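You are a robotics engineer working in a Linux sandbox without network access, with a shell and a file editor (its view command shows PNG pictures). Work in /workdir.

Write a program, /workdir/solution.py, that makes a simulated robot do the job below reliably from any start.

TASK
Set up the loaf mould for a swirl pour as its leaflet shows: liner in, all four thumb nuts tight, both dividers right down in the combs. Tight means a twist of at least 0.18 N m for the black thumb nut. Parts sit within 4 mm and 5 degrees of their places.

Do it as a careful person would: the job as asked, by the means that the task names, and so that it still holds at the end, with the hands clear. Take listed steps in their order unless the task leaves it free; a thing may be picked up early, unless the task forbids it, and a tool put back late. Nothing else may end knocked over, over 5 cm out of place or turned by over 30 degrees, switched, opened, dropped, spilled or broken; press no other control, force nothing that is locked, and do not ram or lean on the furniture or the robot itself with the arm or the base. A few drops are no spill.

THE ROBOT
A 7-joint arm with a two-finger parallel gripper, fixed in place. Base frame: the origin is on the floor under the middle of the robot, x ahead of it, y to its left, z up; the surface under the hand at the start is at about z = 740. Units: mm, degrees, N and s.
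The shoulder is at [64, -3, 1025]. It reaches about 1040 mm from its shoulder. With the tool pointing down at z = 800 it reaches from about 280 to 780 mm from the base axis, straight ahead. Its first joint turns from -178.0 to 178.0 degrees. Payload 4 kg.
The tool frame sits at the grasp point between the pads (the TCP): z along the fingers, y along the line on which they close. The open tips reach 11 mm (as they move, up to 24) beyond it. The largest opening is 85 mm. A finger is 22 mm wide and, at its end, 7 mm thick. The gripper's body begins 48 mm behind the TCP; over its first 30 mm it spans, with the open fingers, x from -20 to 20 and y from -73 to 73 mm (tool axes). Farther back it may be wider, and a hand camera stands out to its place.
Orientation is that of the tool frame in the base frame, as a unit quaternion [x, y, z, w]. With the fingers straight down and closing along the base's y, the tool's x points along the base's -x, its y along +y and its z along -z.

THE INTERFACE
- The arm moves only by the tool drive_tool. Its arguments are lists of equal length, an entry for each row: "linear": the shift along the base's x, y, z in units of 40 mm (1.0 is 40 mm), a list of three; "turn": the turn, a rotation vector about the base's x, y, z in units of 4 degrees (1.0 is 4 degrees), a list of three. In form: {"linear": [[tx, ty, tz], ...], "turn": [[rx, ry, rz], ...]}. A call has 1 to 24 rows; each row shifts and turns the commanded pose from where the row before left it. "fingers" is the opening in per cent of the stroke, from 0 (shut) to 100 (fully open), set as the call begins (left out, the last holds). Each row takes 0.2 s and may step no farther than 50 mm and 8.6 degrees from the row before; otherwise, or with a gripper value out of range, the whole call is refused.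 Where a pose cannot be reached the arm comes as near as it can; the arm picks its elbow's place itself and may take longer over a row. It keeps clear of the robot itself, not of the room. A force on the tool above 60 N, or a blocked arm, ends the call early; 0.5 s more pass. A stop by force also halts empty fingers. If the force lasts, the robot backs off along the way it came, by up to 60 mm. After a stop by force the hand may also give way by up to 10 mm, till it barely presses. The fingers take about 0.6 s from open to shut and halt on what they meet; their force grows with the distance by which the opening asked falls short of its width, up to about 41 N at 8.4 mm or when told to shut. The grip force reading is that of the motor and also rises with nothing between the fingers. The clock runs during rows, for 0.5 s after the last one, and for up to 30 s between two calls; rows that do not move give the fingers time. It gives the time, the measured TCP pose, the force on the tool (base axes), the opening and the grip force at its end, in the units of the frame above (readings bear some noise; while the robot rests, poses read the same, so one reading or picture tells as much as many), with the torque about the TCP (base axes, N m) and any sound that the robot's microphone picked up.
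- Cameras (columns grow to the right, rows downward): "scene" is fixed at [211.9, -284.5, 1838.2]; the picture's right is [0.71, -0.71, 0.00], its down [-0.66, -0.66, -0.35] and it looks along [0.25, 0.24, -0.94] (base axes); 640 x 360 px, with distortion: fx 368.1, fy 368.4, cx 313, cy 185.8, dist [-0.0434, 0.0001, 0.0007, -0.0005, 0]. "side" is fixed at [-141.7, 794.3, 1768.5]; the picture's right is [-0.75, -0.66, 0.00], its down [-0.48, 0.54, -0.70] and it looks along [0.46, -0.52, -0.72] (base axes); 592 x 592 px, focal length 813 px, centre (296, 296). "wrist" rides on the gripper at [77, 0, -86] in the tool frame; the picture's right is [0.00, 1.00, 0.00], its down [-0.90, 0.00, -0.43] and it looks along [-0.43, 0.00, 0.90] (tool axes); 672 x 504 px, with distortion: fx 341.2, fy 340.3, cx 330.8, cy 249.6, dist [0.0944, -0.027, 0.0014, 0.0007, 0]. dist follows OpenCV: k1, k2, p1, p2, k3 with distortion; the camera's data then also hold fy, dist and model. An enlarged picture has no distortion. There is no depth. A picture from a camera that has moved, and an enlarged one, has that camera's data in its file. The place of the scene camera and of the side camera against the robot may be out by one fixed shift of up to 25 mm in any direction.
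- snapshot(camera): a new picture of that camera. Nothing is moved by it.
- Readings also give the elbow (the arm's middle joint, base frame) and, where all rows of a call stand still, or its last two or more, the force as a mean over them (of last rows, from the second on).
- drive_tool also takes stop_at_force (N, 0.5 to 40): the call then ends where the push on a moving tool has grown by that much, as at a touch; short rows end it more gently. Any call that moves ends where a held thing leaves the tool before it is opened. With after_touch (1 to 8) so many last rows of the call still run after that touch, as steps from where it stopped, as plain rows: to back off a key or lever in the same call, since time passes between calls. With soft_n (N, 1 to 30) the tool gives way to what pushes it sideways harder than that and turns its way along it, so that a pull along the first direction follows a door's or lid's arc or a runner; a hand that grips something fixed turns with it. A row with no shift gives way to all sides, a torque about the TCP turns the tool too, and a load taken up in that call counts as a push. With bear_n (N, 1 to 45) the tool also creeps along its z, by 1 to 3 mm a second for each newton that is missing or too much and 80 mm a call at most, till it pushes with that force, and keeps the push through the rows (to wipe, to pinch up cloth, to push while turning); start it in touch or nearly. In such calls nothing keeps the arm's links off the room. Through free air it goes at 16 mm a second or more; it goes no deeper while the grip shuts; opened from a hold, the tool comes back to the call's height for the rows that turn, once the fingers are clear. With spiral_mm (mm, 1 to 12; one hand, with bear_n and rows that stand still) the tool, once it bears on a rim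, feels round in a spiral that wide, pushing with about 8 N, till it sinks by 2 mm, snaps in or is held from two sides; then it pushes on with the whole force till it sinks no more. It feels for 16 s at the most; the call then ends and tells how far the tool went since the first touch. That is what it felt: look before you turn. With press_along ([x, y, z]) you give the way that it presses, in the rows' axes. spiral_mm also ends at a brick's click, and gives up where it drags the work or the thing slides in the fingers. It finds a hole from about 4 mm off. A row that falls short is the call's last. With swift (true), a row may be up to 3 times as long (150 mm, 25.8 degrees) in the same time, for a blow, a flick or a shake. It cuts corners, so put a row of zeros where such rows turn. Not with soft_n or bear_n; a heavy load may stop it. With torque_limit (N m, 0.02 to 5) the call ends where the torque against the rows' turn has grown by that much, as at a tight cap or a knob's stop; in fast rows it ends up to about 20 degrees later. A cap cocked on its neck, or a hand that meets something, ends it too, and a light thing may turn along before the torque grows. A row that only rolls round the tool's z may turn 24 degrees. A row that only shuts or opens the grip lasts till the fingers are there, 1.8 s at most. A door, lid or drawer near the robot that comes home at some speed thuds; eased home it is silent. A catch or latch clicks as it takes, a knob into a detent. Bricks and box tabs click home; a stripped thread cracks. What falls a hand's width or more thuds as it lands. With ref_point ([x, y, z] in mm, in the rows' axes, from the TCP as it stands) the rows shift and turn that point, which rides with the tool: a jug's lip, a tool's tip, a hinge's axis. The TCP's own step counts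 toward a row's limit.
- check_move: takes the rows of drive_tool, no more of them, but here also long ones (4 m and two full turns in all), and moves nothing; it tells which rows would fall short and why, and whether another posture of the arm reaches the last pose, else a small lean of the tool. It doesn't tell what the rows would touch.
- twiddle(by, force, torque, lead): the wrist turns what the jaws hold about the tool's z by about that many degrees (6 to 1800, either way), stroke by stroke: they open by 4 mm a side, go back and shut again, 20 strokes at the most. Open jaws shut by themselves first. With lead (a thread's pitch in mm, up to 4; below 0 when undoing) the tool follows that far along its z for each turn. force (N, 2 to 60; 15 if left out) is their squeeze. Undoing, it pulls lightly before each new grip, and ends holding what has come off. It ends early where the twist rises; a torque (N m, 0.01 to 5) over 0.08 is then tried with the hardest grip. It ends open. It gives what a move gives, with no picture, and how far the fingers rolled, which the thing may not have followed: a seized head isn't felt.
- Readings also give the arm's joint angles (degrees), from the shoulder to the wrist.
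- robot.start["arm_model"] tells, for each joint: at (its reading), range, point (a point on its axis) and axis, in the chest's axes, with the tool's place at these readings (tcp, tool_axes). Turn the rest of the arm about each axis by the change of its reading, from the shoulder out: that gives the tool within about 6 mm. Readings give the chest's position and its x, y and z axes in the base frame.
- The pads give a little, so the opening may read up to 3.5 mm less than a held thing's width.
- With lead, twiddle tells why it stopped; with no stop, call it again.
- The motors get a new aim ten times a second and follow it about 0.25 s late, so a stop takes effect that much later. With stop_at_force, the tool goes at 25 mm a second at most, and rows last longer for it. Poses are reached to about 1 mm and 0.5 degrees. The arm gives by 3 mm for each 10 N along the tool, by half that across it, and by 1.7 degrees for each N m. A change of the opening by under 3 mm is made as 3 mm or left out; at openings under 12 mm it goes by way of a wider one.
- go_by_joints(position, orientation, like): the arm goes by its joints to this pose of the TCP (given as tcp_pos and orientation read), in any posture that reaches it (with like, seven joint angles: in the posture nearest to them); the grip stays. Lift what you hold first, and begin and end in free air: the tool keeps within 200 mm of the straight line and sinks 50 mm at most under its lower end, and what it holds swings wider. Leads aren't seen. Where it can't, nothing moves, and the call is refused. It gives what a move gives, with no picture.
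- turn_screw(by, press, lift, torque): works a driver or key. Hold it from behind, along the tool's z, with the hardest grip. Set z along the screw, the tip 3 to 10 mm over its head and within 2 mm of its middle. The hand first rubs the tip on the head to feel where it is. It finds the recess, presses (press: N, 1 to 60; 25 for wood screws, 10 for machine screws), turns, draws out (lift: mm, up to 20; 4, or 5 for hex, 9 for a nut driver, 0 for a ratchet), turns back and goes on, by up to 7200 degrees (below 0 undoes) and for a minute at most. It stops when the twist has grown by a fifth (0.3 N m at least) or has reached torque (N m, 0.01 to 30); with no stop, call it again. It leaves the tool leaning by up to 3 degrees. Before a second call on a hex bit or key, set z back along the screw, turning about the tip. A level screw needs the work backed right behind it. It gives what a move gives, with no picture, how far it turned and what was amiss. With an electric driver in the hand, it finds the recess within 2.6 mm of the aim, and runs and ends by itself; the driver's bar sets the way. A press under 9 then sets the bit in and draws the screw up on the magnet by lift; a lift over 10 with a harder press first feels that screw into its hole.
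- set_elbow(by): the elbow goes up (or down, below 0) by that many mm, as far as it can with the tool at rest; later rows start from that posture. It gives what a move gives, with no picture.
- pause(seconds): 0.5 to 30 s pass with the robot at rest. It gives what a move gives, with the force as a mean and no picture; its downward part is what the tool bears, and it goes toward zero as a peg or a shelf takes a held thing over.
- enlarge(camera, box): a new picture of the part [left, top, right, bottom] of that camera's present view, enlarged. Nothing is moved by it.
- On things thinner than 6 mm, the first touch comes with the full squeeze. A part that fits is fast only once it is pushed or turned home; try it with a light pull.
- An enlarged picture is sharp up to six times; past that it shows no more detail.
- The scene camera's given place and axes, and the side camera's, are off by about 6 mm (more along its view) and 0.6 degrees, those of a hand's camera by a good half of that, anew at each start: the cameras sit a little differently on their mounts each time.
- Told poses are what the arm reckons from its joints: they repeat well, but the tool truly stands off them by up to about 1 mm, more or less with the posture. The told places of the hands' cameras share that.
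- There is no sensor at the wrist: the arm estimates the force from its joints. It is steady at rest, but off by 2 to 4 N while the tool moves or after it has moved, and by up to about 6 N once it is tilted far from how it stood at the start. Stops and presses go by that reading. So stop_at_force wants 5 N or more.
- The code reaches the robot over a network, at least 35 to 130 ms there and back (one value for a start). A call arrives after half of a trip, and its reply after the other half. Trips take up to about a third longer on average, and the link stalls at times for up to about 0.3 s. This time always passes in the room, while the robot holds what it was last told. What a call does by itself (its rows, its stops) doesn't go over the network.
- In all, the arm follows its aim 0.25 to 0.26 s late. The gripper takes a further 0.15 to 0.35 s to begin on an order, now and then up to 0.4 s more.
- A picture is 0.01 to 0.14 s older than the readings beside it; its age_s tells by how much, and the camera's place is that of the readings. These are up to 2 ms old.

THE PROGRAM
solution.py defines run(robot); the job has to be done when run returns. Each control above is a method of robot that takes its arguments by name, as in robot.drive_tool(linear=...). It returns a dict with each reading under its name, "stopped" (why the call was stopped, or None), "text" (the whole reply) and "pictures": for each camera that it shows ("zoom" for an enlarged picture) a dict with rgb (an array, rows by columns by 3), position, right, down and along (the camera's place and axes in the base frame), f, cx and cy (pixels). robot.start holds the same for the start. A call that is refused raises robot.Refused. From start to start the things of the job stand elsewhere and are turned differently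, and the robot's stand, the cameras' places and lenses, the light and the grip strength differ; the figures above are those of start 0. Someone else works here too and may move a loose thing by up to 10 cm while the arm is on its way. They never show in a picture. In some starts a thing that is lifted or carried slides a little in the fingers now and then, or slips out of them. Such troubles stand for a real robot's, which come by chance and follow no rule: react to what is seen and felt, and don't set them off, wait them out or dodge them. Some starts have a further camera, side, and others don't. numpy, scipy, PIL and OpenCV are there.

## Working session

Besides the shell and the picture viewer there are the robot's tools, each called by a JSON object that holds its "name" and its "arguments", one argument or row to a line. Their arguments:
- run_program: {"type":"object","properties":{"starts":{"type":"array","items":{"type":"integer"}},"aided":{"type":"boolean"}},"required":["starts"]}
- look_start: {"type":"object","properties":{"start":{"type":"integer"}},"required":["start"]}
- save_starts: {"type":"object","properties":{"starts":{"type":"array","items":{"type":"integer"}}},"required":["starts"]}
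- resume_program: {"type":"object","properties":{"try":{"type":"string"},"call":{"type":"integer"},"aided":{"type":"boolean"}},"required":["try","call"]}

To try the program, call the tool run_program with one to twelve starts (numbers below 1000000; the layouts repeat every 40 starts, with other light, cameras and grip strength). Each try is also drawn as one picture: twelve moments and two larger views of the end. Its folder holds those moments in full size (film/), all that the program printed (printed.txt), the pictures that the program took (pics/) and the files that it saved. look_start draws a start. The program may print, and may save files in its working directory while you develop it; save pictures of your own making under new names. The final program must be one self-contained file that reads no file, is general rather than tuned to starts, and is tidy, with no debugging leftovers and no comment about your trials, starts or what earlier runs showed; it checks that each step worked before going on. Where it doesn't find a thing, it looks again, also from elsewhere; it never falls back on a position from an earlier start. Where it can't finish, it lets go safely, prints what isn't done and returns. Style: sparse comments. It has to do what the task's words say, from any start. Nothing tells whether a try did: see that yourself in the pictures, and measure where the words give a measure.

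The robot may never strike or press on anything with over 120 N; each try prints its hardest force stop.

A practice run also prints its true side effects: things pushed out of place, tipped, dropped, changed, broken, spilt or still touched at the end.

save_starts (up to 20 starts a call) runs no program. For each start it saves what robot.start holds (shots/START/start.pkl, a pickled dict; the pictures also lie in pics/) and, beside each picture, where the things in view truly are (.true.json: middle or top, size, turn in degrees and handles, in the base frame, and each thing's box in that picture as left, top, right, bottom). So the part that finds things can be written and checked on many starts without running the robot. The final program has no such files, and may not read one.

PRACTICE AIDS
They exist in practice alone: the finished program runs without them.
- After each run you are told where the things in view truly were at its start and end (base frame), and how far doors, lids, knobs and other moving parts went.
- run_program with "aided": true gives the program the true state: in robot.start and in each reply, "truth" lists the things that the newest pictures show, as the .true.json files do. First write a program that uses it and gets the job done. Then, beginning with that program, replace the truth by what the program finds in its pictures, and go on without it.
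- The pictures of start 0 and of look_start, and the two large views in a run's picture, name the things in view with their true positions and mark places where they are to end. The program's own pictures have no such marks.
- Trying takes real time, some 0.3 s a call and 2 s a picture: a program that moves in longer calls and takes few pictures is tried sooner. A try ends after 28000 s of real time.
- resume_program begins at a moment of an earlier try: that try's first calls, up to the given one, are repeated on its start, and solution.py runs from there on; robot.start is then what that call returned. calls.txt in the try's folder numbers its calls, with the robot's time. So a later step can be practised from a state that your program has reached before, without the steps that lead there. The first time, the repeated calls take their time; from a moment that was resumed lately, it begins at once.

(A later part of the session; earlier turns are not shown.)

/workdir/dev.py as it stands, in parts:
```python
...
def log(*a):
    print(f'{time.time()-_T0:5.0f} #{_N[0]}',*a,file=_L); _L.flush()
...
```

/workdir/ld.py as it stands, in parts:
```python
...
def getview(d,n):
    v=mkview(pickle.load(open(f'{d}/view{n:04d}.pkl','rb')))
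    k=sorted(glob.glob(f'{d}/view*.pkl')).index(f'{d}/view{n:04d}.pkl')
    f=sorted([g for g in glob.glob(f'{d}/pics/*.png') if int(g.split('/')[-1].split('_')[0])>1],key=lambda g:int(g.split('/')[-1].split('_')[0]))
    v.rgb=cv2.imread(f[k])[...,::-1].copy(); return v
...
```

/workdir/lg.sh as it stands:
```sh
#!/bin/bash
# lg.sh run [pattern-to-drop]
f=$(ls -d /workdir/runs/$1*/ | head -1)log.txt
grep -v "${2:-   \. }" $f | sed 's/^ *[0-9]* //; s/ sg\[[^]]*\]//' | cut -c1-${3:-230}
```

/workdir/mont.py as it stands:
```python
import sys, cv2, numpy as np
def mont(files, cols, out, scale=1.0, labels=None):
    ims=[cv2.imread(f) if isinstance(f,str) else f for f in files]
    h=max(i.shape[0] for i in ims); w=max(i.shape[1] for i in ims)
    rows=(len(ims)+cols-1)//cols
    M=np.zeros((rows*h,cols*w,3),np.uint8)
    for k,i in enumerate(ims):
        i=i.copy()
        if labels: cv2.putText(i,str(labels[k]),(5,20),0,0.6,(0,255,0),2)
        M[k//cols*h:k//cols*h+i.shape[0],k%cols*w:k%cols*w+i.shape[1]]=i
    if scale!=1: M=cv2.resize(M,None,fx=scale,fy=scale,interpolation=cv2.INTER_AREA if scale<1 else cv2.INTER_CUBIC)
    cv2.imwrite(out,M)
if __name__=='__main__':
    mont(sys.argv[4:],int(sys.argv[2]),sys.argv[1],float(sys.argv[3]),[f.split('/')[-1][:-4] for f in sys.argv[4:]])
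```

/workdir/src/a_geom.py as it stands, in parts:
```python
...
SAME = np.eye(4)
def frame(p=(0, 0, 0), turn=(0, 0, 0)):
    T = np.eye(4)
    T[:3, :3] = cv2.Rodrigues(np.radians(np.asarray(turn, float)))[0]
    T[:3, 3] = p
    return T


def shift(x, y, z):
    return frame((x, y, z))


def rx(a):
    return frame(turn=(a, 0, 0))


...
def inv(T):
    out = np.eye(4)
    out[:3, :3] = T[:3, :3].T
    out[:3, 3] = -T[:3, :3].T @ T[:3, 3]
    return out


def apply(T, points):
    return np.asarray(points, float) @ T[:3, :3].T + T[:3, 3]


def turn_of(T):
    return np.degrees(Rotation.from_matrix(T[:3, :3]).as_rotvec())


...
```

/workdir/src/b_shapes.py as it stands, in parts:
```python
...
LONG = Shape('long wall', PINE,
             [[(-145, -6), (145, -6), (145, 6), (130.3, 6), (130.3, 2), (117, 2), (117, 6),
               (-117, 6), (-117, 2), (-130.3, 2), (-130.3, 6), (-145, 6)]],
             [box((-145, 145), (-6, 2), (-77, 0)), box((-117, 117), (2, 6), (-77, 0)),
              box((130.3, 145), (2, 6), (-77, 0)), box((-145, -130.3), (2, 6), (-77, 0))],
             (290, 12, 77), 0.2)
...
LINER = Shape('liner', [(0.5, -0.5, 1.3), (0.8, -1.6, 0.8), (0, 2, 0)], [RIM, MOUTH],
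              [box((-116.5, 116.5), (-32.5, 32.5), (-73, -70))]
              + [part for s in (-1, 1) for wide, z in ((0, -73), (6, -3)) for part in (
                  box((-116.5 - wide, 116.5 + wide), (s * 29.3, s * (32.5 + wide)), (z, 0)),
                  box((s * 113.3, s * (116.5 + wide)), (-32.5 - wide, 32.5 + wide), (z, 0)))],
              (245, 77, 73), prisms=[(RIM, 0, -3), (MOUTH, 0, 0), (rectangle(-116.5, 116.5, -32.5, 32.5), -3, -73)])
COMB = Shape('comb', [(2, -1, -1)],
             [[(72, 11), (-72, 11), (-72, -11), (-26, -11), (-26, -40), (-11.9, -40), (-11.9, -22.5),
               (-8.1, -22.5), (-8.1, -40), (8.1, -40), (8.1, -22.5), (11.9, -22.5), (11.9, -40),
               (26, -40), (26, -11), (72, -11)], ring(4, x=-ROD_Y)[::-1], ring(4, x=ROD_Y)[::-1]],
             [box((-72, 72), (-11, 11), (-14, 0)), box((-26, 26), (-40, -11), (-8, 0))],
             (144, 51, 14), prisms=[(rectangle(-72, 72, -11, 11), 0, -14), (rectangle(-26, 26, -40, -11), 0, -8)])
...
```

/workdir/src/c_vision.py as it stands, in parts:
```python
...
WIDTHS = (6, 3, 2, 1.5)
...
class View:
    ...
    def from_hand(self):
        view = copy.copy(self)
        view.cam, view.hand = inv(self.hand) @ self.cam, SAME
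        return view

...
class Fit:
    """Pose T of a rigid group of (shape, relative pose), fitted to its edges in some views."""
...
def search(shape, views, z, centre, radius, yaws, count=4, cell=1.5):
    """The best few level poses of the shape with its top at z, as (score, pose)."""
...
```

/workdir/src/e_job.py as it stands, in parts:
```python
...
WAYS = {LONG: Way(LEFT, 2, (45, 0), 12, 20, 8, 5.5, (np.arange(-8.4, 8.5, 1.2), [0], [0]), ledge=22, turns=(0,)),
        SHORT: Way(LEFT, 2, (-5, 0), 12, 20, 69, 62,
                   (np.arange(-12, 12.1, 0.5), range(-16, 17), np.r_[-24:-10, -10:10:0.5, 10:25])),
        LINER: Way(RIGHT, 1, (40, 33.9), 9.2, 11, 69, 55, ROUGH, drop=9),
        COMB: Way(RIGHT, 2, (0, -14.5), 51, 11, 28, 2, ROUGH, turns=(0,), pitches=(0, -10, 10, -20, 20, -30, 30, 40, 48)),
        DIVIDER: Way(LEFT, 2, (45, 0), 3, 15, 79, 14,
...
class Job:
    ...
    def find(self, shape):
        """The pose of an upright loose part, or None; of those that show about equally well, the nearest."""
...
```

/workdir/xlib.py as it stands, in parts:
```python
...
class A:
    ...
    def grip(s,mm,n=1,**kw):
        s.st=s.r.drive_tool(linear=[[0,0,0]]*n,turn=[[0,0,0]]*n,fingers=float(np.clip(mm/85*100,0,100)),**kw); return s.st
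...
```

```bash
cd /workdir; ./lg.sh 041_start121 '   \. ' 400 | grep -E "TORQUE"; grep -h "turned" runs/03[0-7]*/log.txt | awk '{print $5, ($8=="None"?"none":"stop")}' | sort | uniq -c; for d in runs/037*/; do grep -h "turned 1800" $d/log.txt | awk '{printf "%s:%s/%s ", $5,$6,$7}'; echo; done
```

```text
#696 TORQUE start (-135.0, -58.0) -133.0
#698 TORQUE 0.15 1.0 2 the twist at the wrist rose to the torque asked for -133.0 []
#700 TORQUE 0.2 1.0 2 the twist at the wrist rose to the torque asked for -134.0 []
#702 TORQUE 0.26 2.0 2 the twist at the wrist rose to the torque asked for -135.0 []
#704 TORQUE 0.32 1.0 2 the twist at the wrist rose to the torque asked for -142.0 []
#706 TORQUE 0.4 1.0 2 the twist at the wrist rose to the torque asked for -149.0 []
#708 TORQUE 0.5 1.0 2 the twist at the wrist rose to the torque asked for -162.0 []
#710 TORQUE 0.65 200.0 3 None -173.0 []
#712 TORQUE 0.8 200.0 3 None -176.0 []
#722 TORQUE start (135.0, -58.0) 153.0
#724 TORQUE 0.2 2.0 2 the twist at the wrist rose to the torque asked for 153.0 []
#726 TORQUE 0.26 0.0 2 the twist at the wrist rose to the torque asked for 152.0 []
#728 TORQUE 0.32 1.0 2 the twist at the wrist rose to the torque asked for 149.0 []
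#730 TORQUE 0.4 2.0 2 the twist at the wrist rose to the torque asked for 145.0 []
#732 TORQUE 0.5 1.0 2 the twist at the wrist rose to the torque asked for 137.0 []
#742 TORQUE start (135.0, 58.0) 156.0
#744 TORQUE 0.2 1.0 2 the twist at the wrist rose to the torque asked for 156.0 []
#746 TORQUE 0.26 1.0 2 the twist at the wrist rose to the torque asked for 156.0 []
#748 TORQUE 0.32 1.0 2 the twist at the wrist rose to the torque asked for 155.0 []
#750 TORQUE 0.4 0.0 2 the twist at the wrist rose to the torque asked for 154.0 []
#752 TORQUE 0.5 200.0 2 None 151.0 []
    270 0.1 none
     44 0.1 stop
      1 0.32 none
    139 0.32 stop
0.1:198.0/3 0.32:243.0/6 0.32:48.0/2 0.32:45.0/2 0.32:48.0/2 0.32:2.0/2 0.1:210.0/3 0.32:182.0/3 0.32:42.0/4 0.32:630.0/7 0.32:1.0/2 0.32:1.0/2 
0.1:195.0/3 0.32:155.0/4 0.32:1.0/2 0.32:2.0/2 0.1:194.0/3 0.32:197.0/4 0.32:1.0/2 0.32:2.0/2 
0.1:211.0/3 0.32:190.0/3 0.32:51.0/3 0.32:39.0/2 0.32:28.0/2 0.1:202.0/3 0.32:169.0/3 0.32:66.0/2 0.32:1.0/2 0.32:1.0/2 
0.1:172.0/3 0.32:142.0/4 0.32:1.0/2 0.32:0.0/2 0.32:1.0/2 0.1:173.0/3 0.32:158.0/4 0.32:41.0/3 0.32:1.0/2 0.32:22.0/2 
0.1:177.0/3 0.32:159.0/3 0.32:22.0/2 0.32:22.0/2 0.32:11.0/2 0.1:187.0/3 0.32:155.0/3 0.32:17.0/2 0.32:2.0/2 0.32:35.0/2 
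0.1:194.0/3 0.32:182.0/3 0.32:22.0/2 0.32:19.0/2 0.1:194.0/3 0.32:158.0/3 0.32:55.0/2 0.32:11.0/2 0.32:11.0/2 
0.1:211.0/3 0.32:190.0/5 0.32:0.0/2 0.32:45.0/2 0.32:0.0/2 0.1:210.0/3 0.32:176.0/4 0.32:1.0/2 0.32:2.0/2 
0.1:202.0/3 0.32:230.0/6 0.32:54.0/2 0.32:21.0/2 0.1:190.0/3 0.32:220.0/5 0.32:1.0/2 0.32:2.0/2 
```

```bash
cd /workdir; grep -l "turned 1800 0.32 .* None" runs/0*/log.txt; python3 - <<'E'
import glob,re
for f in sorted(glob.glob('runs/0*/log.txt')):
    L=open(f).read().split('\n')
    for i,l in enumerate(L):
        if 'SLIPPED' in l and 'DROP' not in L[i-1]:
            k=[x for x in L[max(0,i-6):i] if '   . ' in x]
            if not k: continue
            m=re.search(r'#(\d+)\s+\. (\w+) (\d+) (\[.*?\])? ?\{.*?\} t ([\d.]+) p ([-\d. ]+) F',k[-1])
            print(f.split('/')[1],l.split('SLIPPED')[1],m and m.groups())
E
ls runs | grep -E "^0(1[5-9]|2|3)" | tr '\n' ' '
```

```text
runs/037_start105/log.txt
027_start25  long wall ('49', 'drive', '16', '[  -1.2  -326.75   90.31]', '75.8', '551.7 189.7 962.3')
027_start45  long wall ('72', 'drive', '16', '[ -37.7  -450.73   91.05]', '118.6', '567.5 257.6 962.9')
027_start45  nut ('448', 'go_by', '0', None, '1019.9', '633.8 -471.7 962.9')
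027_start47  short wall ('178', 'drive', '8', '[-109.35 -114.06   90.96]', '266.5', '620.3 235.3 954.2')
028_start47  short wall ('149', 'drive', '8', '[-109.15 -114.89   95.44]', '227.8', '578.3 191.4 953.2')
028_start50  long wall ('80', 'drive', '17', '[-124.72 -465.03   94.98]', '124.9', '569.8 345.0 963.6')
028_start53  short wall ('149', 'drive', '19', '[ -0.42  -0.18 -75.29]', '225.5', '421.8 43.4 865.6')
029_start25  long wall ('59', 'drive', '24', '[ -0.28  -0.07 -93.61]', '88.0', '530.2 -77.0 899.3')
029_start45  comb ('328', 'drive', '16', '[-63.58 461.53 121.91]', '489.2', '623.2 -441.8 911.4')
029_start47  liner ('294', 'drive', '2', '[  0.58   4.71 -42.9 ]', '412.0', '564.5 49.7 931.4')
030_start70  short wall ('138', 'drive', '3', '[ 0.  0. 30.]', '213.6', '412.0 170.4 854.5')
031_start62  long wall ('77', 'drive', '3', '[ 0.  0. 30.]', '118.2', '566.6 308.9 863.0')
031_start72  nut ('501', 'go_by', '0', None, '1095.6', '654.3 -211.2 960.2')
031_start89  long wall ('82', 'drive', '17', '[-130.58 -474.25   99.01]', '126.8', '625.6 251.7 962.6')
031_start93  long wall ('43', 'drive', '16', '[ -32.7  -317.48   95.34]', '72.1', '487.3 224.4 961.5')
032_start101  short wall ('330', 'drive', '3', '[ 0.  0. 30.]', '548.5', '551.2 202.7 856.2')
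034_start110  short wall ('142', 'drive', '4', '[  2.24   0.47 -73.79]', '226.8', '411.3 170.6 883.3')
034_start110  short wall ('280', 'drive', '3', '[ 0.  0. 30.]', '463.1', '546.0 153.8 844.9')
034_start112  nut ('326', 'go_by', '0', None, '514.1', '544.3 -386.1 991.2')
034_start117  liner ('209', 'drive', '16', '[ 20.37 178.3   96.01]', '298.2', '585.9 -259.9 957.9')
034_start118  nut ('375', 'go_by', '0', None, '721.0', '617.8 -340.7 973.7')
037_start110  long wall ('99', 'drive', '12', '[  0.87  -0.36 -46.78]', '176.5', '432.1 -120.7 866.3')
015_start0 016_start0 017_start0 018_start0 019_start0 020_start0 021_start16 021_start21 021_start27 021_start29 022_start16 022_start21 022_start25 022_start29 022_start3 022_start31 023_start0 024_start0 025_start0 026_start0 026_start16 026_start21 026_start25 026_start29 026_start3 027_start0 027_start16 027_start21 027_start22 027_start25 027_start29 027_start3 027_start42 027_start45 027_start47 028_start22 028_start25 028_start29 028_start3 028_start42 028_start47 028_start50 028_start53 029_start25 029_start3 029_start45 029_start47 029_start50 029_start53 030_start61 030_start62 030_start64 030_start66 030_start68 030_start70 030_start72 030_start74 030_start76 030_start78 031_start62 031_start72 031_start76 031_start82 031_start84 031_start87 031_start88 031_start89 031_start91 031_start93 032_start101 032_start102 032_start103 033_start104 033_start105 033_start106 033_start107 034_start105 034_start108 034_start109 034_start110 034_start111 034_start112 034_start113 034_start114 034_start115 034_start116 034_start117 034_start118 035_start110 036_start0 037_start105 037_start110 037_start111 037_start113 037_start114 037_start119 037_start120 037_start121 038_start121 039_start121 
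```

```bash
cd /workdir; ./lg.sh 037_start120 NOTHING 215 | sed -n '/SAVE held4/,/SAVE done5/p' | grep -v "stock\|   no \|spots" | head -50 | sed 's/ M [-0-9. ]* g/ g/; s/ j [-0-9 ]*//'
```

```text
#232 SAVE held4 232
#233    . drive 15 [-45.79 252.16  95.25] {} t 347.1 p 445.5 10.3 962.0 F -0.8 -0.6 -1.4 g 9.2 40.8
#235 size liner grip [-40.06 -33.55 -14.13][ 1.21 -0.45  0.33] 0.48/0.51/73 TRUTH [-49.9  -0.3   1.1] tilt 1/1.1 yaw -6.0
#235   mould [-0.09  0.24  0.  ][ 0.   -0.    0.02] 0.96/54
#236    . drive 2 [  0.99   0.94 -40.97] {'stop_at_force': 12} t 351.3 p 446.0 11.1 920.4 F -1.1 -0.1 -0.6 g 9.2 40.7
#238 size liner grip [-39.13 -33.65 -14.41][ 1.42 -0.49  0.2 ] 0.43/0.42/72 TRUTH [-50.7  -0.2   1.3] tilt 0/0.4 yaw -6.0
#238   mould [0.56 0.21 0.02][-0.01  0.   -0.02] 0.98/49
#238 REL [ 0.34  0.18 75.09][ 0.37 -0.17 -0.02]
#239    . drive 5 [ 9.56 -1.51 13.13] {} t 354.8 p 456.0 9.6 933.4 F -0.5 0.5 -2.3 g 9.2 40.4
#240    . drive 20 [ -6.41  -1.59 -25.92] {'stop_at_force': 12} t 359.4 p 448.3 8.5 909.3 F -2.4 3.7 3.2 g 9.2 40.9
#241    . drive 5 [-2.24  2.38 -8.83] {'stop_at_force': 12} t 360.9 p 447.3 10.0 901.3 F -0.7 0.2 2.2 g 9.2 40.9
#242    . drive 12 [ -1.24   0.88 -46.83] {'stop_at_force': 8} t 363.9 p 446.7 13.3 855.7 F -0.3 3.7 7.0 g 9.5 40.4
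#242 height 9.87359917861194
#243    . drive 1 [0. 0. 0.] {'fingers': 26.11764705882353} t 365.4 p 446.4 13.2 855.6 F -1.1 -0.1 -0.1 g 22.3 0.1
#244    . drive 3 [-0.72 -0.01 29.99] {} t 366.6 p 444.9 10.9 882.1 F -0.9 -1.2 -1.4 g 22.3 0.0
#245    . drive 4 [-64.6    6.98  48.58] {'fingers': 100} t 368.4 p 380.7 17.9 930.8 F -1.3 -0.4 0.0 g 84.8 0.1
#248    . drive 5 [128.42 -14.04   3.14] {'fingers': 100} t 371.1 p 509.4 4.5 933.6 F -1.2 -0.2 -0.5 g 84.8 0.1
#250   mould [-0.63 -0.39 -0.03][-0.01  0.04  0.06] 0.51/399
#250 placed liner [ 3.4  -0.43  1.33][0.09 0.01 0.18] [476.17 -28.26 833.54 y84.65 t0.09] sh0.23/0.24/302 TRUTH [-47.9  -0.3  42.9] tilt 20/0.1 yaw -6.0
#251    . drive 1 [0. 0. 0.] {'fingers': 100.0} t 375.7 p 508.9 4.5 934.0 F -1.6 -0.4 -0.6 g 84.8 0.1
#252    . drive 17 [-143.06 -130.    126.13] {} t 379.7 p 365.5 -125.2 1060.2 F -0.5 0.1 -0.7 g 84.8 0.1
#253    . drive 1 [ 0.34 -0.3  -0.07] {} t 380.4 p 366.3 -126.5 1060.4 F -0.8 0.4 -0.4 g 84.8 0.0
#253 carried [ 0.53  1.   -0.08][0.34 0.15 0.07] [-33. -10.  -0. 117. -15.  55.  40.] [-39.4, -9.7, -4.1, 116.8, -16.3, 55.8, 42.3]
#256    . drive 8 [ -0.69 131.05  -0.34] {} t 383.8 p 365.1 5.1 1060.0 F 0.7 -0.4 -1.1 g 84.8 0.1
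#257    . go_by 0  {} t 385.8 p 365.3 4.9 1060.3 F -0.1 -0.9 -0.1 g 84.8 0.1
#258    . drive 1 [ 0.41 -0.25 -0.24] {} t 386.6 p 365.4 4.7 1060.3 F 0.3 -1.6 0.1 g 84.8 0.1
#258 carried [-0.19 -0.05 -0.34][-0.16  0.37  0.2 ] [  2. -16.   0. 121.   1.  53.  -2.] [1.1, -15.9, -0.2, 121.3, 0.8, 52.3, -1.8]
#261    . drive 7 [  0.37 129.82  -0.15] {} t 389.8 p 366.4 135.1 1060.1 F -0.7 -1.1 -0.4 g 84.8 0.0
#262    . go_by 0  {} t 391.8 p 365.4 135.2 1059.8 F 0.0 -0.7 0.1 g 84.8 0.1
#263    . drive 1 [ 0.47 -0.58  0.35] {} t 392.6 p 366.3 134.3 1059.9 F 0.4 -0.3 -0.1 g 84.8 0.0
#263 carried [0.3  0.32 0.39][-0.27 -0.1   0.18] [ 35.  -9.   0. 116.  15.  56. -42.] [33.4, -9.0, -1.5, 116.2, 15.0, 55.6, -41.8]
#266    . drive 9 [149.4    0.18  -0.25] {} t 396.1 p 515.7 134.6 1059.5 F -0.8 0.0 0.6 g 84.8 0.1
#267    . drive 1 [ 0.2  -0.12  0.25] {} t 396.8 p 515.3 134.7 1059.8 F -0.9 -0.4 0.0 g 84.8 0.1
#267 carried [-0.58 -0.22 -0.15][ 0.01 -0.13 -0.11] [ 19.  16.   0.  86.   3.  69. -20.] [22.7, 16.0, 6.0, 85.8, 1.3, 68.9, -17.4]
#270    . drive 7 [   0.23 -130.1    -0.01] {} t 399.9 p 515.9 4.8 1061.1 F -1.1 -0.7 0.1 g 84.8 0.0
#271    . drive 1 [-0.17 -0.1  -0.91] {} t 400.7 p 515.9 4.7 1059.5 F -0.9 0.0 0.1 g 84.8 0.2
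#271 carried [ 0.05 -0.    0.71][ 0.01 -0.13 -0.11] [ 1. 13.  0. 90.  0. 67. -1.] [8.1, 13.1, 9.8, 89.9, -2.6, 67.4, 2.1]
#274    . drive 7 [  -0.03 -130.4     0.06] {} t 403.7 p 515.1 -126.6 1058.7 F -2.2 0.0 -1.2 g 84.8 0.0
#275    . drive 1 [0.77 1.   0.96] {} t 404.5 p 515.8 -124.9 1060.1 F -1.6 -0.1 -0.2 g 84.8 0.1
#275 carried [ 0.01 -0.7  -0.44][ 0.12 -0.24 -0.1 ] [-17.  16.  -0.  86.  -3.  68.  18.] [-7.2, 15.8, 13.8, 86.4, -7.7, 69.2, 22.4]
#277   mould [-0.03  0.09  0.22][-0.04 -0.07  0.05] 0.43/2530
#277   plan 1447 of 3840 rests 0 best 0 usual True 0.9+0.0 w9.2 slant 20 [40.  33.9 49.7][180.   0.   0.]
#278    . drive 20 [ -11.     45.27 -103.54] {} t 439.8 p 505.2 -79.1 956.7 F -2.1 -0.8 -0.1 g 84.8 0.1
#279    . go_by 0  {} t 442.2 p 504.7 -78.8 956.7 F -2.6 -0.2 0.2 g 84.8 0.0
#280    . drive 1 [ 0.1  -0.73  0.06] {} t 442.9 p 504.5 -80.1 956.8 F -2.7 -0.2 0.2 g 84.8 0.0
#280 carried [0.58 0.24 0.17][ 0.12 -0.09  0.24] [   3.   26.    0.   94.   22.   65. -110.] [4.6, 25.4, 2.1, 94.7, 21.3, 64.0, -108.8]
#281    . drive 1 [0. 0. 0.] {'fingers': 100.0} t 443.7 p 504.7 -80.0 957.0 F -2.6 -0.1 0.1 g 84.8 0.1
#282    . drive 1 [35.33  2.1  14.12] {} t 444.5 p 540.0 -77.8 971.0 F -0.7 -0.9 -1.0 g 84.8 0.0
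#285    . drive 2 [-69.39   7.12  -0.23] {} t 446.5 p 470.5 -69.6 971.6 F -0.8 -1.6 -0.6 g 84.8 0.0
#288    . drive 1 [ 34.59  -8.81 -13.68] {} t 448.4 p 505.4 -79.8 957.1 F -0.9 -1.1 -0.8 g 84.8 0.0
```

```bash
cd /workdir; ./lg.sh 037_start120 | sed -n '/SAVE done4/,/SAVE held4/p' | grep -E "cand|hover"; python3 - <<'E'
import glob,re,collections,numpy as np
H=collections.defaultdict(list); Z=collections.defaultdict(list)
for f in sorted(glob.glob('runs/03[0-7]*/log.txt')):
    L=open(f).read().split('\n'); last=None
    for l in L:
        m=re.search(r'#(\d+) hover ([a-z ]+?) \[.*sh([\d.]+)/([\d.]+)/(\d+)',l)
        if m: last=[float(m[3]),float(m[4]),int(m[5]),f.split('/')[1],m[1],None]; H[m[2]].append(last)
        m=re.search(r'#(\d+) size ([a-z ]+?) grip .*\] ([\d.]+)/([\d.]+)/(\d+)( TRUTH \[(.*?)\])?',l)
        if m:
            e=m[7] and max(abs(float(x)) for x in m[7].split())
            Z[m[2]].append((float(m[3]),float(m[4]),int(m[5]),f.split('/')[1],m[1],e))
            if last and last[5] is None: last[5]=e
for n,D in (('hover',H),('size',Z)):
    for k,v in D.items():
        a=np.array([x[:3] for x in v]); print(n,k,len(v),'pct5/50',np.percentile(a,[5,50],axis=0).round(2).tolist())
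        for x in sorted(v)[:7]: print('     ',x)
E
```

```text
#224   cand liner 0.77 [450.90 -274.90 822.94 y-0.17 t0.11] sh0.96/0.95/298
#224   cand liner 0.31 [537.59 -123.81 823.27 y84.72 t0.06] sh0.19/0.21/165
#224   cand liner 0.30 [451.16 -207.04 822.97 y-0.05 t0.11] sh0.45/0.29/252
#224   cand liner 0.29 [465.91 -123.81 823.35 y84.36 t0.05] sh0.30/0.24/145
#224   cand liner 0.29 [714.16 -280.62 823.12 y89.07 t0.13] sh0.25/0.23/166
#228 hover liner [450.65 -274.75 823.15 y-0.04 t0.07] sh1.00/1.00/160
hover long wall 104 pct5/50 [[0.87, 0.71, 66.0], [0.96, 0.86, 74.0]]
      [0.63, 0.72, 78, '031_start91', '94', 1.5]
      [0.77, 0.59, 75, '030_start70', '86', 0.7]
      [0.84, 0.64, 73, '034_start115', '113', 0.8]
      [0.86, 0.74, 74, '030_start70', '38', 1.3]
      [0.87, 0.63, 67, '030_start62', '80', 6.7]
      [0.87, 0.73, 76, '034_start108', '83', 0.5]
      [0.89, 0.77, 85, '031_start82', '72', 1.0]
hover comb 68 pct5/50 [[0.87, 0.75, 180.0], [0.96, 0.96, 180.0]]
      [0.05, 0.03, 180, '034_start117', '279', 1.1]
      [0.07, 0.03, 180, '034_start111', '271', 1.1]
      [0.83, 0.88, 180, '032_start101', '524', 0.7]
      [0.87, 0.71, 180, '030_start70', '267', None]
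      [0.87, 0.86, 180, '037_start110', '320', 1.1]
      [0.88, 0.74, 180, '034_start113', '270', 1.1]
      [0.89, 0.77, 180, '032_start101', '605', None]
hover short wall 78 pct5/50 [[0.86, 0.9, 42.0], [0.98, 0.98, 42.0]]
      [0.31, 0.29, 42, '037_start119', '131', 1.2]
      [0.38, 0.29, 42, '034_start110', '432', None]
      [0.69, 0.78, 42, '034_start110', '389', 0.8]
      [0.83, 0.88, 42, '031_start82', '153', 1.4]
      [0.86, 0.9, 42, '031_start84', '153', 0.7]
      [0.86, 0.9, 42, '031_start88', '153', 0.7]
      [0.86, 0.9, 42, '033_start104', '161', 1.6]
hover liner 39 pct5/50 [[0.88, 0.85, 122.0], [1.0, 1.0, 140.0]]
      [0.87, 0.84, 122, '030_start78', '171', None]
      [0.87, 0.86, 131, '030_start64', '117', None]
      [0.88, 0.83, 112, '031_start87', '210', 0.8]
      [0.88, 0.85, 129, '031_start62', '213', 1.1]
      [0.88, 0.86, 146, '031_start91', '218', 0.7]
      [0.89, 0.85, 136, '031_start76', '201', 2.2]
      [0.89, 0.87, 140, '031_start88', '197', 0.8]
hover divider 42 pct5/50 [[0.42, 0.39, 49.0], [0.83, 0.84, 55.0]]
      [0.06, 0.04, 53, '031_start62', '711', None]
      [0.06, 0.14, 53, '031_start62', '700', None]
      [0.42, 0.39, 53, '037_start119', '790', 0.1]
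      [0.42, 0.49, 53, '037_start119', '698', 0.3]
      [0.57, 0.69, 58, '031_start88', '654', 1.6]
      [0.64, 0.72, 58, '031_start82', '706', 3.1]
      [0.66, 0.73, 58, '031_start82', '664', 1.8]
size long wall 99 pct5/50 [[0.7, 0.67, 28.7], [0.91, 0.89, 34.0]]
      (0.59, 0.67, 34, '037_start113', '62', 9.8)
      (0.6, 0.63, 225, '030_start76', '112', 13.3)
      (0.65, 0.6, 31, '034_start115', '97', 3.5)
      (0.67, 0.64, 30, '031_start84', '87', 1.2)
      (0.67, 0.72, 156, '030_start62', '135', 2.0)
      (0.7, 0.74, 93, '030_start62', '93', 6.7)
      (0.72, 0.74, 297, '030_start70', '99', 0.7)
size short wall 144 pct5/50 [[0.71, 0.72, 174.0], [0.84, 0.83, 174.0]]
      (0.53, 0.49, 168, '034_start110', '140', 21.4)
      (0.62, 0.65, 174, '037_start114', '192', 1.6)
      (0.63, 0.58, 177, '034_start110', '131', 18.2)
      (0.65, 0.66, 174, '037_start114', '143', 1.6)
      (0.69, 0.74, 177, '031_start91', '144', 0.6)
      (0.71, 0.72, 174, '032_start103', '403', 1.5)
      (0.71, 0.72, 180, '031_start76', '127', 2.2)
size liner 72 pct5/50 [[0.61, 0.62, 58.65], [1.0, 1.0, 72.0]]
      (0.43, 0.42, 72, '037_start120', '238', 50.7)
      (0.48, 0.51, 73, '037_start120', '235', 49.9)
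      (0.58, 0.59, 60, '031_start72', '205', 1.8)
      (0.6, 0.62, 77, '031_start91', '229', 0.8)
      (0.61, 0.61, 77, '031_start91', '226', 0.7)
      (0.65, 0.66, 60, '031_start72', '208', 2.8)
      (0.76, 0.76, 79, '030_start70', '246', 1.1)
size comb 126 pct5/50 [[0.85, 0.84, 108.0], [0.94, 0.96, 127.0]]
      (0.8, 0.74, 164, '034_start117', '335', 0.6)
      (0.83, 0.85, 143, '031_start82', '270', 1.6)
      (0.83, 0.86, 155, '033_start104', '245', 1.2)
      (0.84, 0.77, 157, '037_start114', '277', 1.6)
      (0.84, 0.83, 158, '037_start114', '274', 1.8)
      (0.84, 0.86, 155, '033_start104', '248', 1.9)
      (0.85, 0.78, 138, '032_start101', '581', 0.7)
size divider 36 pct5/50 [[0.65, 0.71, 158.25], [0.94, 0.9, 162.0]]
      (0.65, 0.68, 162, '031_start91', '704', 2.0)
      (0.65, 0.72, 162, '037_start110', '756', 2.2)
      (0.65, 0.73, 162, '037_start110', '804', 1.5)
      (0.7, 0.74, 162, '031_start91', '662', 1.5)
      (0.72, 0.63, 162, '031_start76', '639', 3.1)
      (0.76, 0.82, 162, '037_start113', '711', 2.8)
      (0.77, 0.81, 162, '037_start105', '831', 2.9)
```

```bash
cd /workdir; cat xlib.py | head -40; ls runs/037_start120/pics | sed -n 1,6p; ./lg.sh 037_start120 NOTHING 215 | sed -n '/#225/,/#232 SAVE/p' | sed 's/ M [-0-9. ]* g/ g/; s/ j [-0-9 ]*//'
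```

```text
import numpy as np, cv2, pickle
from scipy.spatial.transform import Rotation as Rot
np.set_printoptions(precision=2,suppress=True,linewidth=200)
def down(psi,pitch=0,roll=0):
    return Rot.from_euler('z',psi,degrees=True)*Rot.from_euler('x',180,degrees=True)*Rot.from_euler('y',pitch,degrees=True)*Rot.from_euler('x',roll,degrees=True)
CAMP=np.array([77.,0,-86]); CAMA=np.array([-0.4301,0,0.9029])
class A:
    def __init__(s,robot):
        s.r=robot; s.st=robot.start; s.sync()
    def sync(s):
        s.p=np.array(s.st['tcp_pos'],float); s.R=Rot.from_quat(s.st['orientation'])
    def show(s,tag=''):
        st=s.st
        R=Rot.from_quat(st['orientation'])
        print(tag,'t',st['t'],'p',st['tcp_pos'],'err',np.array(st['tcp_pos'])-s.p,np.degrees((R*s.R.inv()).as_rotvec()),'F',st['wrist_force'],'M',st['moment'],'gap',st['finger_gap'],st['grip_force'],'j',st['joint angles'],st['stopped'])
    def rows(s,poses,**kw):
        lin=[];tu=[]
        for p,R in poses:
            lin.append(list((p-s.p)/40)); tu.append(list(np.degrees((R*s.R.inv()).as_rotvec())/4)); s.p=p; s.R=R
        for i in range(0,len(lin),24):
            s.st=s.r.drive_tool(linear=lin[i:i+24],turn=tu[i:i+24],**kw)
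            if s.st['stopped']:
                print('STOP',s.st['text']); s.sync(); break
        return s.st
    def move(s,p=None,R=None,step=40,dyaw=None,**kw):
        p=s.p if p is None else np.array(p,float); R=s.R if R is None else R
        p0,R0=s.p,s.R
        if dyaw is None:
            az0=np.degrees(np.arctan2(p0[1],p0[0]-60)); az1=np.degrees(np.arctan2(p[1],p[0]-60))
            def yaw(R):
                y=R.as_matrix()[:,1]; return np.degrees(np.arctan2(y[1],y[0]))+90
            w=lambda a:(a+180)%360-180
            j0=s.st['joint angles'][6]
            y0=az0+j0+w(yaw(R0)-az0-j0); y1=az1+w(yaw(R)-az1)
            dyaw=y1-y0
        Rz=Rot.from_euler('z',dyaw,degrees=True)
        rv=(Rz.inv()*R*R0.inv()).as_rotvec()
        n=int(max(np.ceil(np.linalg.norm(p-p0)/step),np.ceil((abs(dyaw)+np.degrees(np.linalg.norm(rv)))/8),1))
        poses=[(p0+(p-p0)*k/n,Rot.from_euler('z',dyaw*k/n,degrees=True)*Rot.from_rotvec(rv*k/n)*R0) for k in range(1,n+1)]
        return s.rows(poses,**kw)
000_scene.json
000_scene.png
000_side.json
000_side.png
000_wrist.json
000_wrist.png
#225    . go_by 0  {} t 334.3 p 490.3 -240.9 959.7 F -1.3 1.1 0.3 g 85.1 0.1
#226    . drive 2 [  1.36  -0.87 -53.38] {} t 335.2 p 492.5 -241.5 906.6 F -1.5 -1.3 0.2 g 85.1 0.1
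#228 hover liner [450.65 -274.75 823.15 y-0.04 t0.07] sh1.00/1.00/160
#229    . drive 1 [0. 0. 0.] {'fingers': 26.11764705882353} t 337.9 p 492.1 -241.6 906.6 F -1.6 -1.4 0.4 g 21.6 0.1
#230    . drive 3 [ -0.87   0.24 -70.1 ] {'stop_at_force': 10} t 341.3 p 491.6 -242.2 836.5 F -1.3 -0.2 -0.6 g 21.6 0.0
#231    . drive 1 [0. 0. 0.] {'fingers': 0.0} t 342.4 p 491.3 -241.9 836.3 F -1.8 -1.2 -0.9 g 9.2 41.1
#232    . drive 3 [ 0.  0. 30.] {} t 343.6 p 492.0 -241.0 867.3 F -0.3 -0.5 -2.4 g 9.2 41.2
#232 SAVE held4 232
```

```bash
cd /workdir; cat ld.py | head -30; sed -n 1,25p t19.py; ls runs/037_start120/pics | grep -E "^23[0-9]"; ls runs/037_start120/view023*
```

```text
import pickle,glob,time
for f in sorted(glob.glob('/workdir/src/[a-z]*_*.py')): exec(compile(open(f).read(),f,'exec'))
np.set_printoptions(precision=2,suppress=True,linewidth=200)
from mont import mont
def pz(T): return f'[{T[0,3]:.2f} {T[1,3]:.2f} {T[2,3]:.2f} y{yaw_of(T):.2f} t{tilt_of(T):.2f}]'
def logviews(s):
    log,T=pickle.load(open(f'/workdir/runs/005_start{s}/log.pkl','rb'))
    x=pickle.load(open(f'/workdir/v/cal{s}.pkl','rb'))
    return {t:View(p,85,frame(x[6:9],x[9:12])) for t,st,p in log},T
def mkview(d):
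    v=View.__new__(View); v.__dict__.update(d); return v
def shrink(v,k):
    w=mkview(v.__dict__); w.rgb=cv2.resize(v.rgb,None,fx=k,fy=k,interpolation=cv2.INTER_AREA); w.f=v.f*k; w.centre=(v.centre+.5)*k-.5; return w
def crop(fit,k=0,size=150,S=300):
    view,pts,pix,nor=fit.marks[k]
    c=view.project(apply(fit.T,(0,0,-6))); r=norm(view.project(apply(fit.T,(0,0,-6))+22*view.cam[:3,0])-c); sc=S/(2*r)
    M=np.float32([[sc,0,S/2-sc*c[0]],[0,sc,S/2-sc*c[1]]])
    im=cv2.warpAffine(view.rgb[...,::-1].copy(),M,(S,S),flags=cv2.INTER_CUBIC)
    q=view.project(apply(fit.T,pts)); e=((q-pix)*nor).sum(1)
    for a,x in zip(q,e): cv2.circle(im,tuple(np.rint(((a-c)*sc+S/2)*16).astype(int).tolist()),24,(0,255,0) if abs(x)<.8 else (0,0,255),-1,cv2.LINE_AA,4)
    return im
import re,json,os
def getview(d,n):
    v=mkview(pickle.load(open(f'{d}/view{n:04d}.pkl','rb')))
    k=sorted(glob.glob(f'{d}/view*.pkl')).index(f'{d}/view{n:04d}.pkl')
    f=sorted([g for g in glob.glob(f'{d}/pics/*.png') if int(g.split('/')[-1].split('_')[0])>1],key=lambda g:int(g.split('/')[-1].split('_')[0]))
    v.rgb=cv2.imread(f[k])[...,::-1].copy(); return v
def sizes(pat='runs/02[78]_*'):
    for d in sorted(glob.glob(pat)):
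        for l in open(d+'/log.txt'):
# offline stock + plan on the deliberate drops
exec(open('/workdir/ld.py').read())
import sys
src=open('/workdir/dev.py').read().replace("_L=open('log.txt','w')","_L=sys.stdout"); exec(src)
def mkarm(s):
    st=pickle.load(open(f'/workdir/shots/{s%40}/start.pkl','rb')); a=Arm.__new__(Arm); model=st['arm_model']; joints=np.array(model['point'])
    a.shoulder=np.array(st['chest position'])+(*joints[0,:2],joints[1,2]); a.upper,a.fore=norm(joints[3]-joints[1]),norm(joints[5]-joints[3]); a.wrist=norm(model['tcp']-joints[5]); return a
class R: pass
LW=lambda s: shift(0,s*WALL_Y,WALL_TOP)@rz(90+90*s)
P={LONG:LW(1),SHORT:shift(DADO_X,0,69)@rz(90),LINER:shift(0,0,73),COMB:shift(ROD_X,0,83)@rz(-90),DIVIDER:shift(0,10,103)}
def mkjob(f):
    d=pickle.load(open(f,'rb')); s=int(re.search(r'start(\d+)',f)[1])
    j=Job.__new__(Job); j.arm=mkarm(s); j.arm.robot=R(); j.arm.robot.truth=d['truth']; j.base=d['base']; j.top=j.base[2,3]; j.placed=[(SH[n],T) for n,T in d['placed']]; j.loose=[]; j.held=None
    c=f'/workdir/v/boards{s}.pkl'
    if 'boards' in d: pickle.dump(d['boards'],open(c,'wb'))
    if not os.path.exists(c):
        fs=sorted(glob.glob(os.path.dirname(f)+'/view*.pkl')); views=[getview(os.path.dirname(f),int(g[-8:-4])) for g in fs]; out={}
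        for shape,y in ((RACK,LEFT),(BOARD,RIGHT)):
            vs=sorted([v for v in views if v.hand[2,3]>1030],key=lambda v:abs(v.hand[1,3]-y))[:4]
            _,T=search(shape,vs,751,(500,y),220,np.arange(-45,45,1.5),1)[0]; fit=Fit([(shape,SAME)],T,vs,(3,3,.3,.1,.1,2)); print(shape.name,pf(fit))
            out[shape.name]=fit.T if fit.share>.35 else shift(j.base[0,3],j.base[1,3]+(325 if y>0 else -325),751)
        pickle.dump(out,open(c,'wb'))
    b=pickle.load(open(c,'rb')); j.boards={s:b[s.name] for s in (BOARD,RACK)}
    return j,d
if __name__=='__main__':
232_wrist.json
232_wrist.png
runs/037_start120/view0235.pkl
runs/037_start120/view0238.pkl
```

```bash
cd /workdir; cat > t23.py <<'E'
exec(open('/workdir/ld.py').read())
SH={s.name:s for s in (LONG,LINER,COMB)}
for d in sorted(glob.glob('runs/03[1-7]_*')):
    if not os.path.exists(d+'/log.txt'): continue
    for l in open(d+'/log.txt'):
        m=re.search(r'#(\d+) size (liner|comb|long wall) grip \[(.*?)\]\[(.*?)\] ([\d.]+)/',l)
        if not m or float(m[5])>=.8: continue
        shape=SH[m[2]]; way=WAYS[shape]; grip=rx(180)@frame([float(x) for x in m[3].split()],[float(x) for x in m[4].split()])
        try: v=getview(d,int(m[1])).from_hand()
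        except Exception as e: continue
        sigma, widths = ((1, .3, .1, .1, .05, .3), (2.5, 2, 1.5)) if way.ledge else ((1, .3, .7, 1, 1.5, .3), WIDTHS)
        f0=Fit([(shape,SAME)],grip,[v],sigma,(),widths); t=time.time()
        fs=[(Fit([(shape,SAME)],grip@shift(x,0,0),[v],sigma,(),widths),x) for x in np.r_[-100:-12:4,16:101:4]]
        f,x=max(fs,key=lambda a:a[0].worth)
        print(d[5:],m[1],m[2],m[5],f'now {f0.share:.2f}/{f0.seen} w{f0.worth:.0f} | x {x} {f.share:.2f}/{f.seen} w{f.worth:.0f} {time.time()-t:.1f}s')
E
python3 t23.py
```

```text
031_start72 205 liner 0.58 now 0.92/60 w25 | x -64 1.00/49 w24 0.8s
031_start72 208 liner 0.65 now 0.92/60 w25 | x -80 0.98/51 w24 0.8s
031_start82 205 liner 0.78 now 0.89/74 w29 | x 16 0.95/56 w25 0.8s
031_start84 87 long wall 0.67 now 0.66/29 w4 | x 88 0.95/20 w9 0.4s
031_start91 109 long wall 0.74 now 0.75/36 w9 | x 28 0.91/22 w9 0.4s
031_start91 226 liner 0.61 now 0.87/77 w28 | x -72 0.96/54 w25 0.8s
031_start91 229 liner 0.60 now 0.86/77 w28 | x -72 0.96/54 w25 0.8s
032_start101 113 long wall 0.78 now 0.78/37 w10 | x -80 0.87/23 w8 0.4s
034_start105 105 long wall 0.76 now 0.82/33 w10 | x 40 1.00/19 w10 0.4s
034_start115 97 long wall 0.65 now 0.58/31 w2 | x 24 0.89/18 w7 0.4s
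037_start113 62 long wall 0.59 now 0.59/34 w3 | x 24 0.40/20 w-2 0.4s
037_start120 235 liner 0.48 now 0.48/73 w-2 | x -52 0.92/49 w20 0.8s
037_start120 238 liner 0.43 now 0.43/72 w-5 | x -52 0.92/49 w20 0.8s
```

```bash
cd /workdir; python3 - <<'E'
s=open('t23.py').read()
s=s[:s.index("        fs=[")].replace("or float(m[5])>=.8","or m[2]=='long wall' or float(m[5])>=.87")+"""        D=inv(grip)@f0.T; print(d[5:],m[1],m[2],m[5],f'now {f0.share:.2f}/{f0.seen}',D[:3,3],turn_of(D),'centre',apply(D,(0,0,-36))-(0,0,-36),l[l.find('TRUTH'):].strip())
"""
open('t24.py','w').write(s)
E
python3 t24.py
```

```text
031_start72 205 liner 0.58 now 0.92/60 [0.2  0.02 0.23] [ 0.22  0.02 -0.08] centre [0.18 0.15 0.23] TRUTH [-1.8  0.2  1.2] tilt 1/1.0 yaw -177.0
031_start72 208 liner 0.65 now 0.92/60 [-0.01  0.01  0.31] [-0.19  0.12  0.01] centre [-0.09 -0.11  0.31] TRUTH [-2.8 -0.1  1.2] tilt 1/1.2 yaw -177.0
031_start72 273 comb 0.86 now 0.85/122 [-0.01  0.01  0.15] [ 0.4   0.05 -0.04] centre [-0.04  0.26  0.15] TRUTH [ 0.3 -0.1  0.8] tilt 1/0.5 yaw -87.0
031_start82 205 liner 0.78 now 0.89/74 [-0.12 -0.12  0.32] [ 1.23 -0.18  0.12] centre [-0.01  0.65  0.33] TRUTH [-1.   0.2 -0.7] tilt 1/1.4 yaw -177.0
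031_start82 208 liner 0.86 now 0.88/73 [-0.1  -0.02  0.31] [ 1.2  -0.13  0.04] centre [-0.02  0.73  0.31] TRUTH [-0.5  0.3 -0.7] tilt 1/0.5 yaw -177.0
031_start82 270 comb 0.83 now 0.83/156 [0.04 0.02 0.19] [ 0.43 -0.05 -0.06] centre [0.07 0.29 0.2 ] TRUTH [-0.1  1.6  0.4] tilt 1/1.8 yaw -88.0
031_start84 205 liner 0.82 now 0.98/52 [ 0.   -0.13  0.23] [ 1.82 -0.12 -0.1 ] centre [0.08 1.02 0.25] TRUTH [-5.4  2.1  0.7] tilt 3/1.9 yaw -179.0
031_start91 226 liner 0.61 now 0.87/77 [-0.05 -0.04 -0.34] [ 0.38 -0.37  0.07] centre [ 0.18  0.2  -0.34] TRUTH [-0.7  0.3  0.7] tilt 1/1.5 yaw 178.0
031_start91 229 liner 0.60 now 0.86/77 [-0.05 -0.06  0.07] [-0.42 -0.49  0.07] centre [ 0.26 -0.32  0.07] TRUTH [-0.3 -0.7  0.8] tilt 1/1.4 yaw 178.0
032_start101 581 comb 0.85 now 0.81/152 [-0.16  0.04  0.39] [0.44 0.23 0.14] centre [-0.3   0.31  0.39] TRUTH [ 0.7 -0.4  0.1] tilt 1/0.7 yaw 93.0
032_start101 584 comb 0.85 now 0.85/150 [-0.12  0.    0.29] [0.41 0.22 0.09] centre [-0.25  0.26  0.29] TRUTH [0.7 0.1 0.1] tilt 1/0.3 yaw 93.0
033_start104 245 comb 0.83 now 0.82/155 [-0.06  0.    0.12] [0.16 0.05 0.02] centre [-0.09  0.1   0.12] TRUTH [-0.4 -1.2  0.9] tilt 1/1.0 yaw 98.0
033_start104 248 comb 0.84 now 0.84/155 [0.02 0.02 0.01] [ 0.06 -0.17  0.  ] centre [0.13 0.06 0.01] TRUTH [-0.2 -1.9  1.1] tilt 1/0.3 yaw 98.0
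034_start112 212 liner 0.83 now 0.83/72 [0.02 0.03 0.09] [0.21 0.01 0.03] centre [0.01 0.16 0.09] TRUTH [-0.6  0.5  0. ] tilt 1/1.6 yaw -177.0
034_start112 215 liner 0.85 now 0.85/72 [ 0.02 -0.02  0.06] [ 0.16  0.02 -0.02] centre [0.   0.08 0.06] TRUTH [ 0.2 -0.1 -0.7] tilt 0/0.2 yaw -177.0
034_start114 247 comb 0.85 now 0.85/157 [ 0.03  0.   -0.  ] [ 0.07 -0.03  0.01] centre [ 0.05  0.05 -0.  ] TRUTH [-1.  -1.6 -0.2] tilt 1/0.5 yaw 90.0
034_start117 335 comb 0.80 now 0.79/164 [-0.11 -0.02  0.26] [0.32 0.14 0.03] centre [-0.2   0.19  0.26] TRUTH [ 0.1 -0.   0.6] tilt 1/1.6 yaw 91.0
034_start117 363 comb 0.85 now 0.85/156 [-0.09  0.02 -0.08] [ 0.13  0.06 -0.  ] centre [-0.12  0.1  -0.08] TRUTH [-0.5 -0.   0.7] tilt 0/1.4 yaw -89.0
037_start114 274 comb 0.84 now 0.84/158 [ 0.06  0.11 -0.06] [ 0.18 -0.09  0.1 ] centre [ 0.12  0.22 -0.06] TRUTH [-1.6 -1.8  0.6] tilt 0/0.9 yaw 90.0
037_start114 277 comb 0.84 now 0.83/158 [-0.05  0.03 -0.  ] [-0.05  0.3   0.08] centre [-0.24 -0.    0.  ] TRUTH [-1.4 -1.6  0.7] tilt 1/0.6 yaw 90.0
037_start120 235 liner 0.48 now 0.48/73 [-0.02  0.   -0.16] [ 0.04 -0.26  0.04] centre [ 0.15  0.03 -0.16] TRUTH [-49.9  -0.3   1.1] tilt 1/1.1 yaw -6.0
037_start120 238 liner 0.43 now 0.43/72 [ 0.02 -0.03 -0.13] [-0.09 -0.01 -0.02] centre [ 0.02 -0.08 -0.13] TRUTH [-50.7  -0.2   1.3] tilt 0/0.4 yaw -6.0
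```

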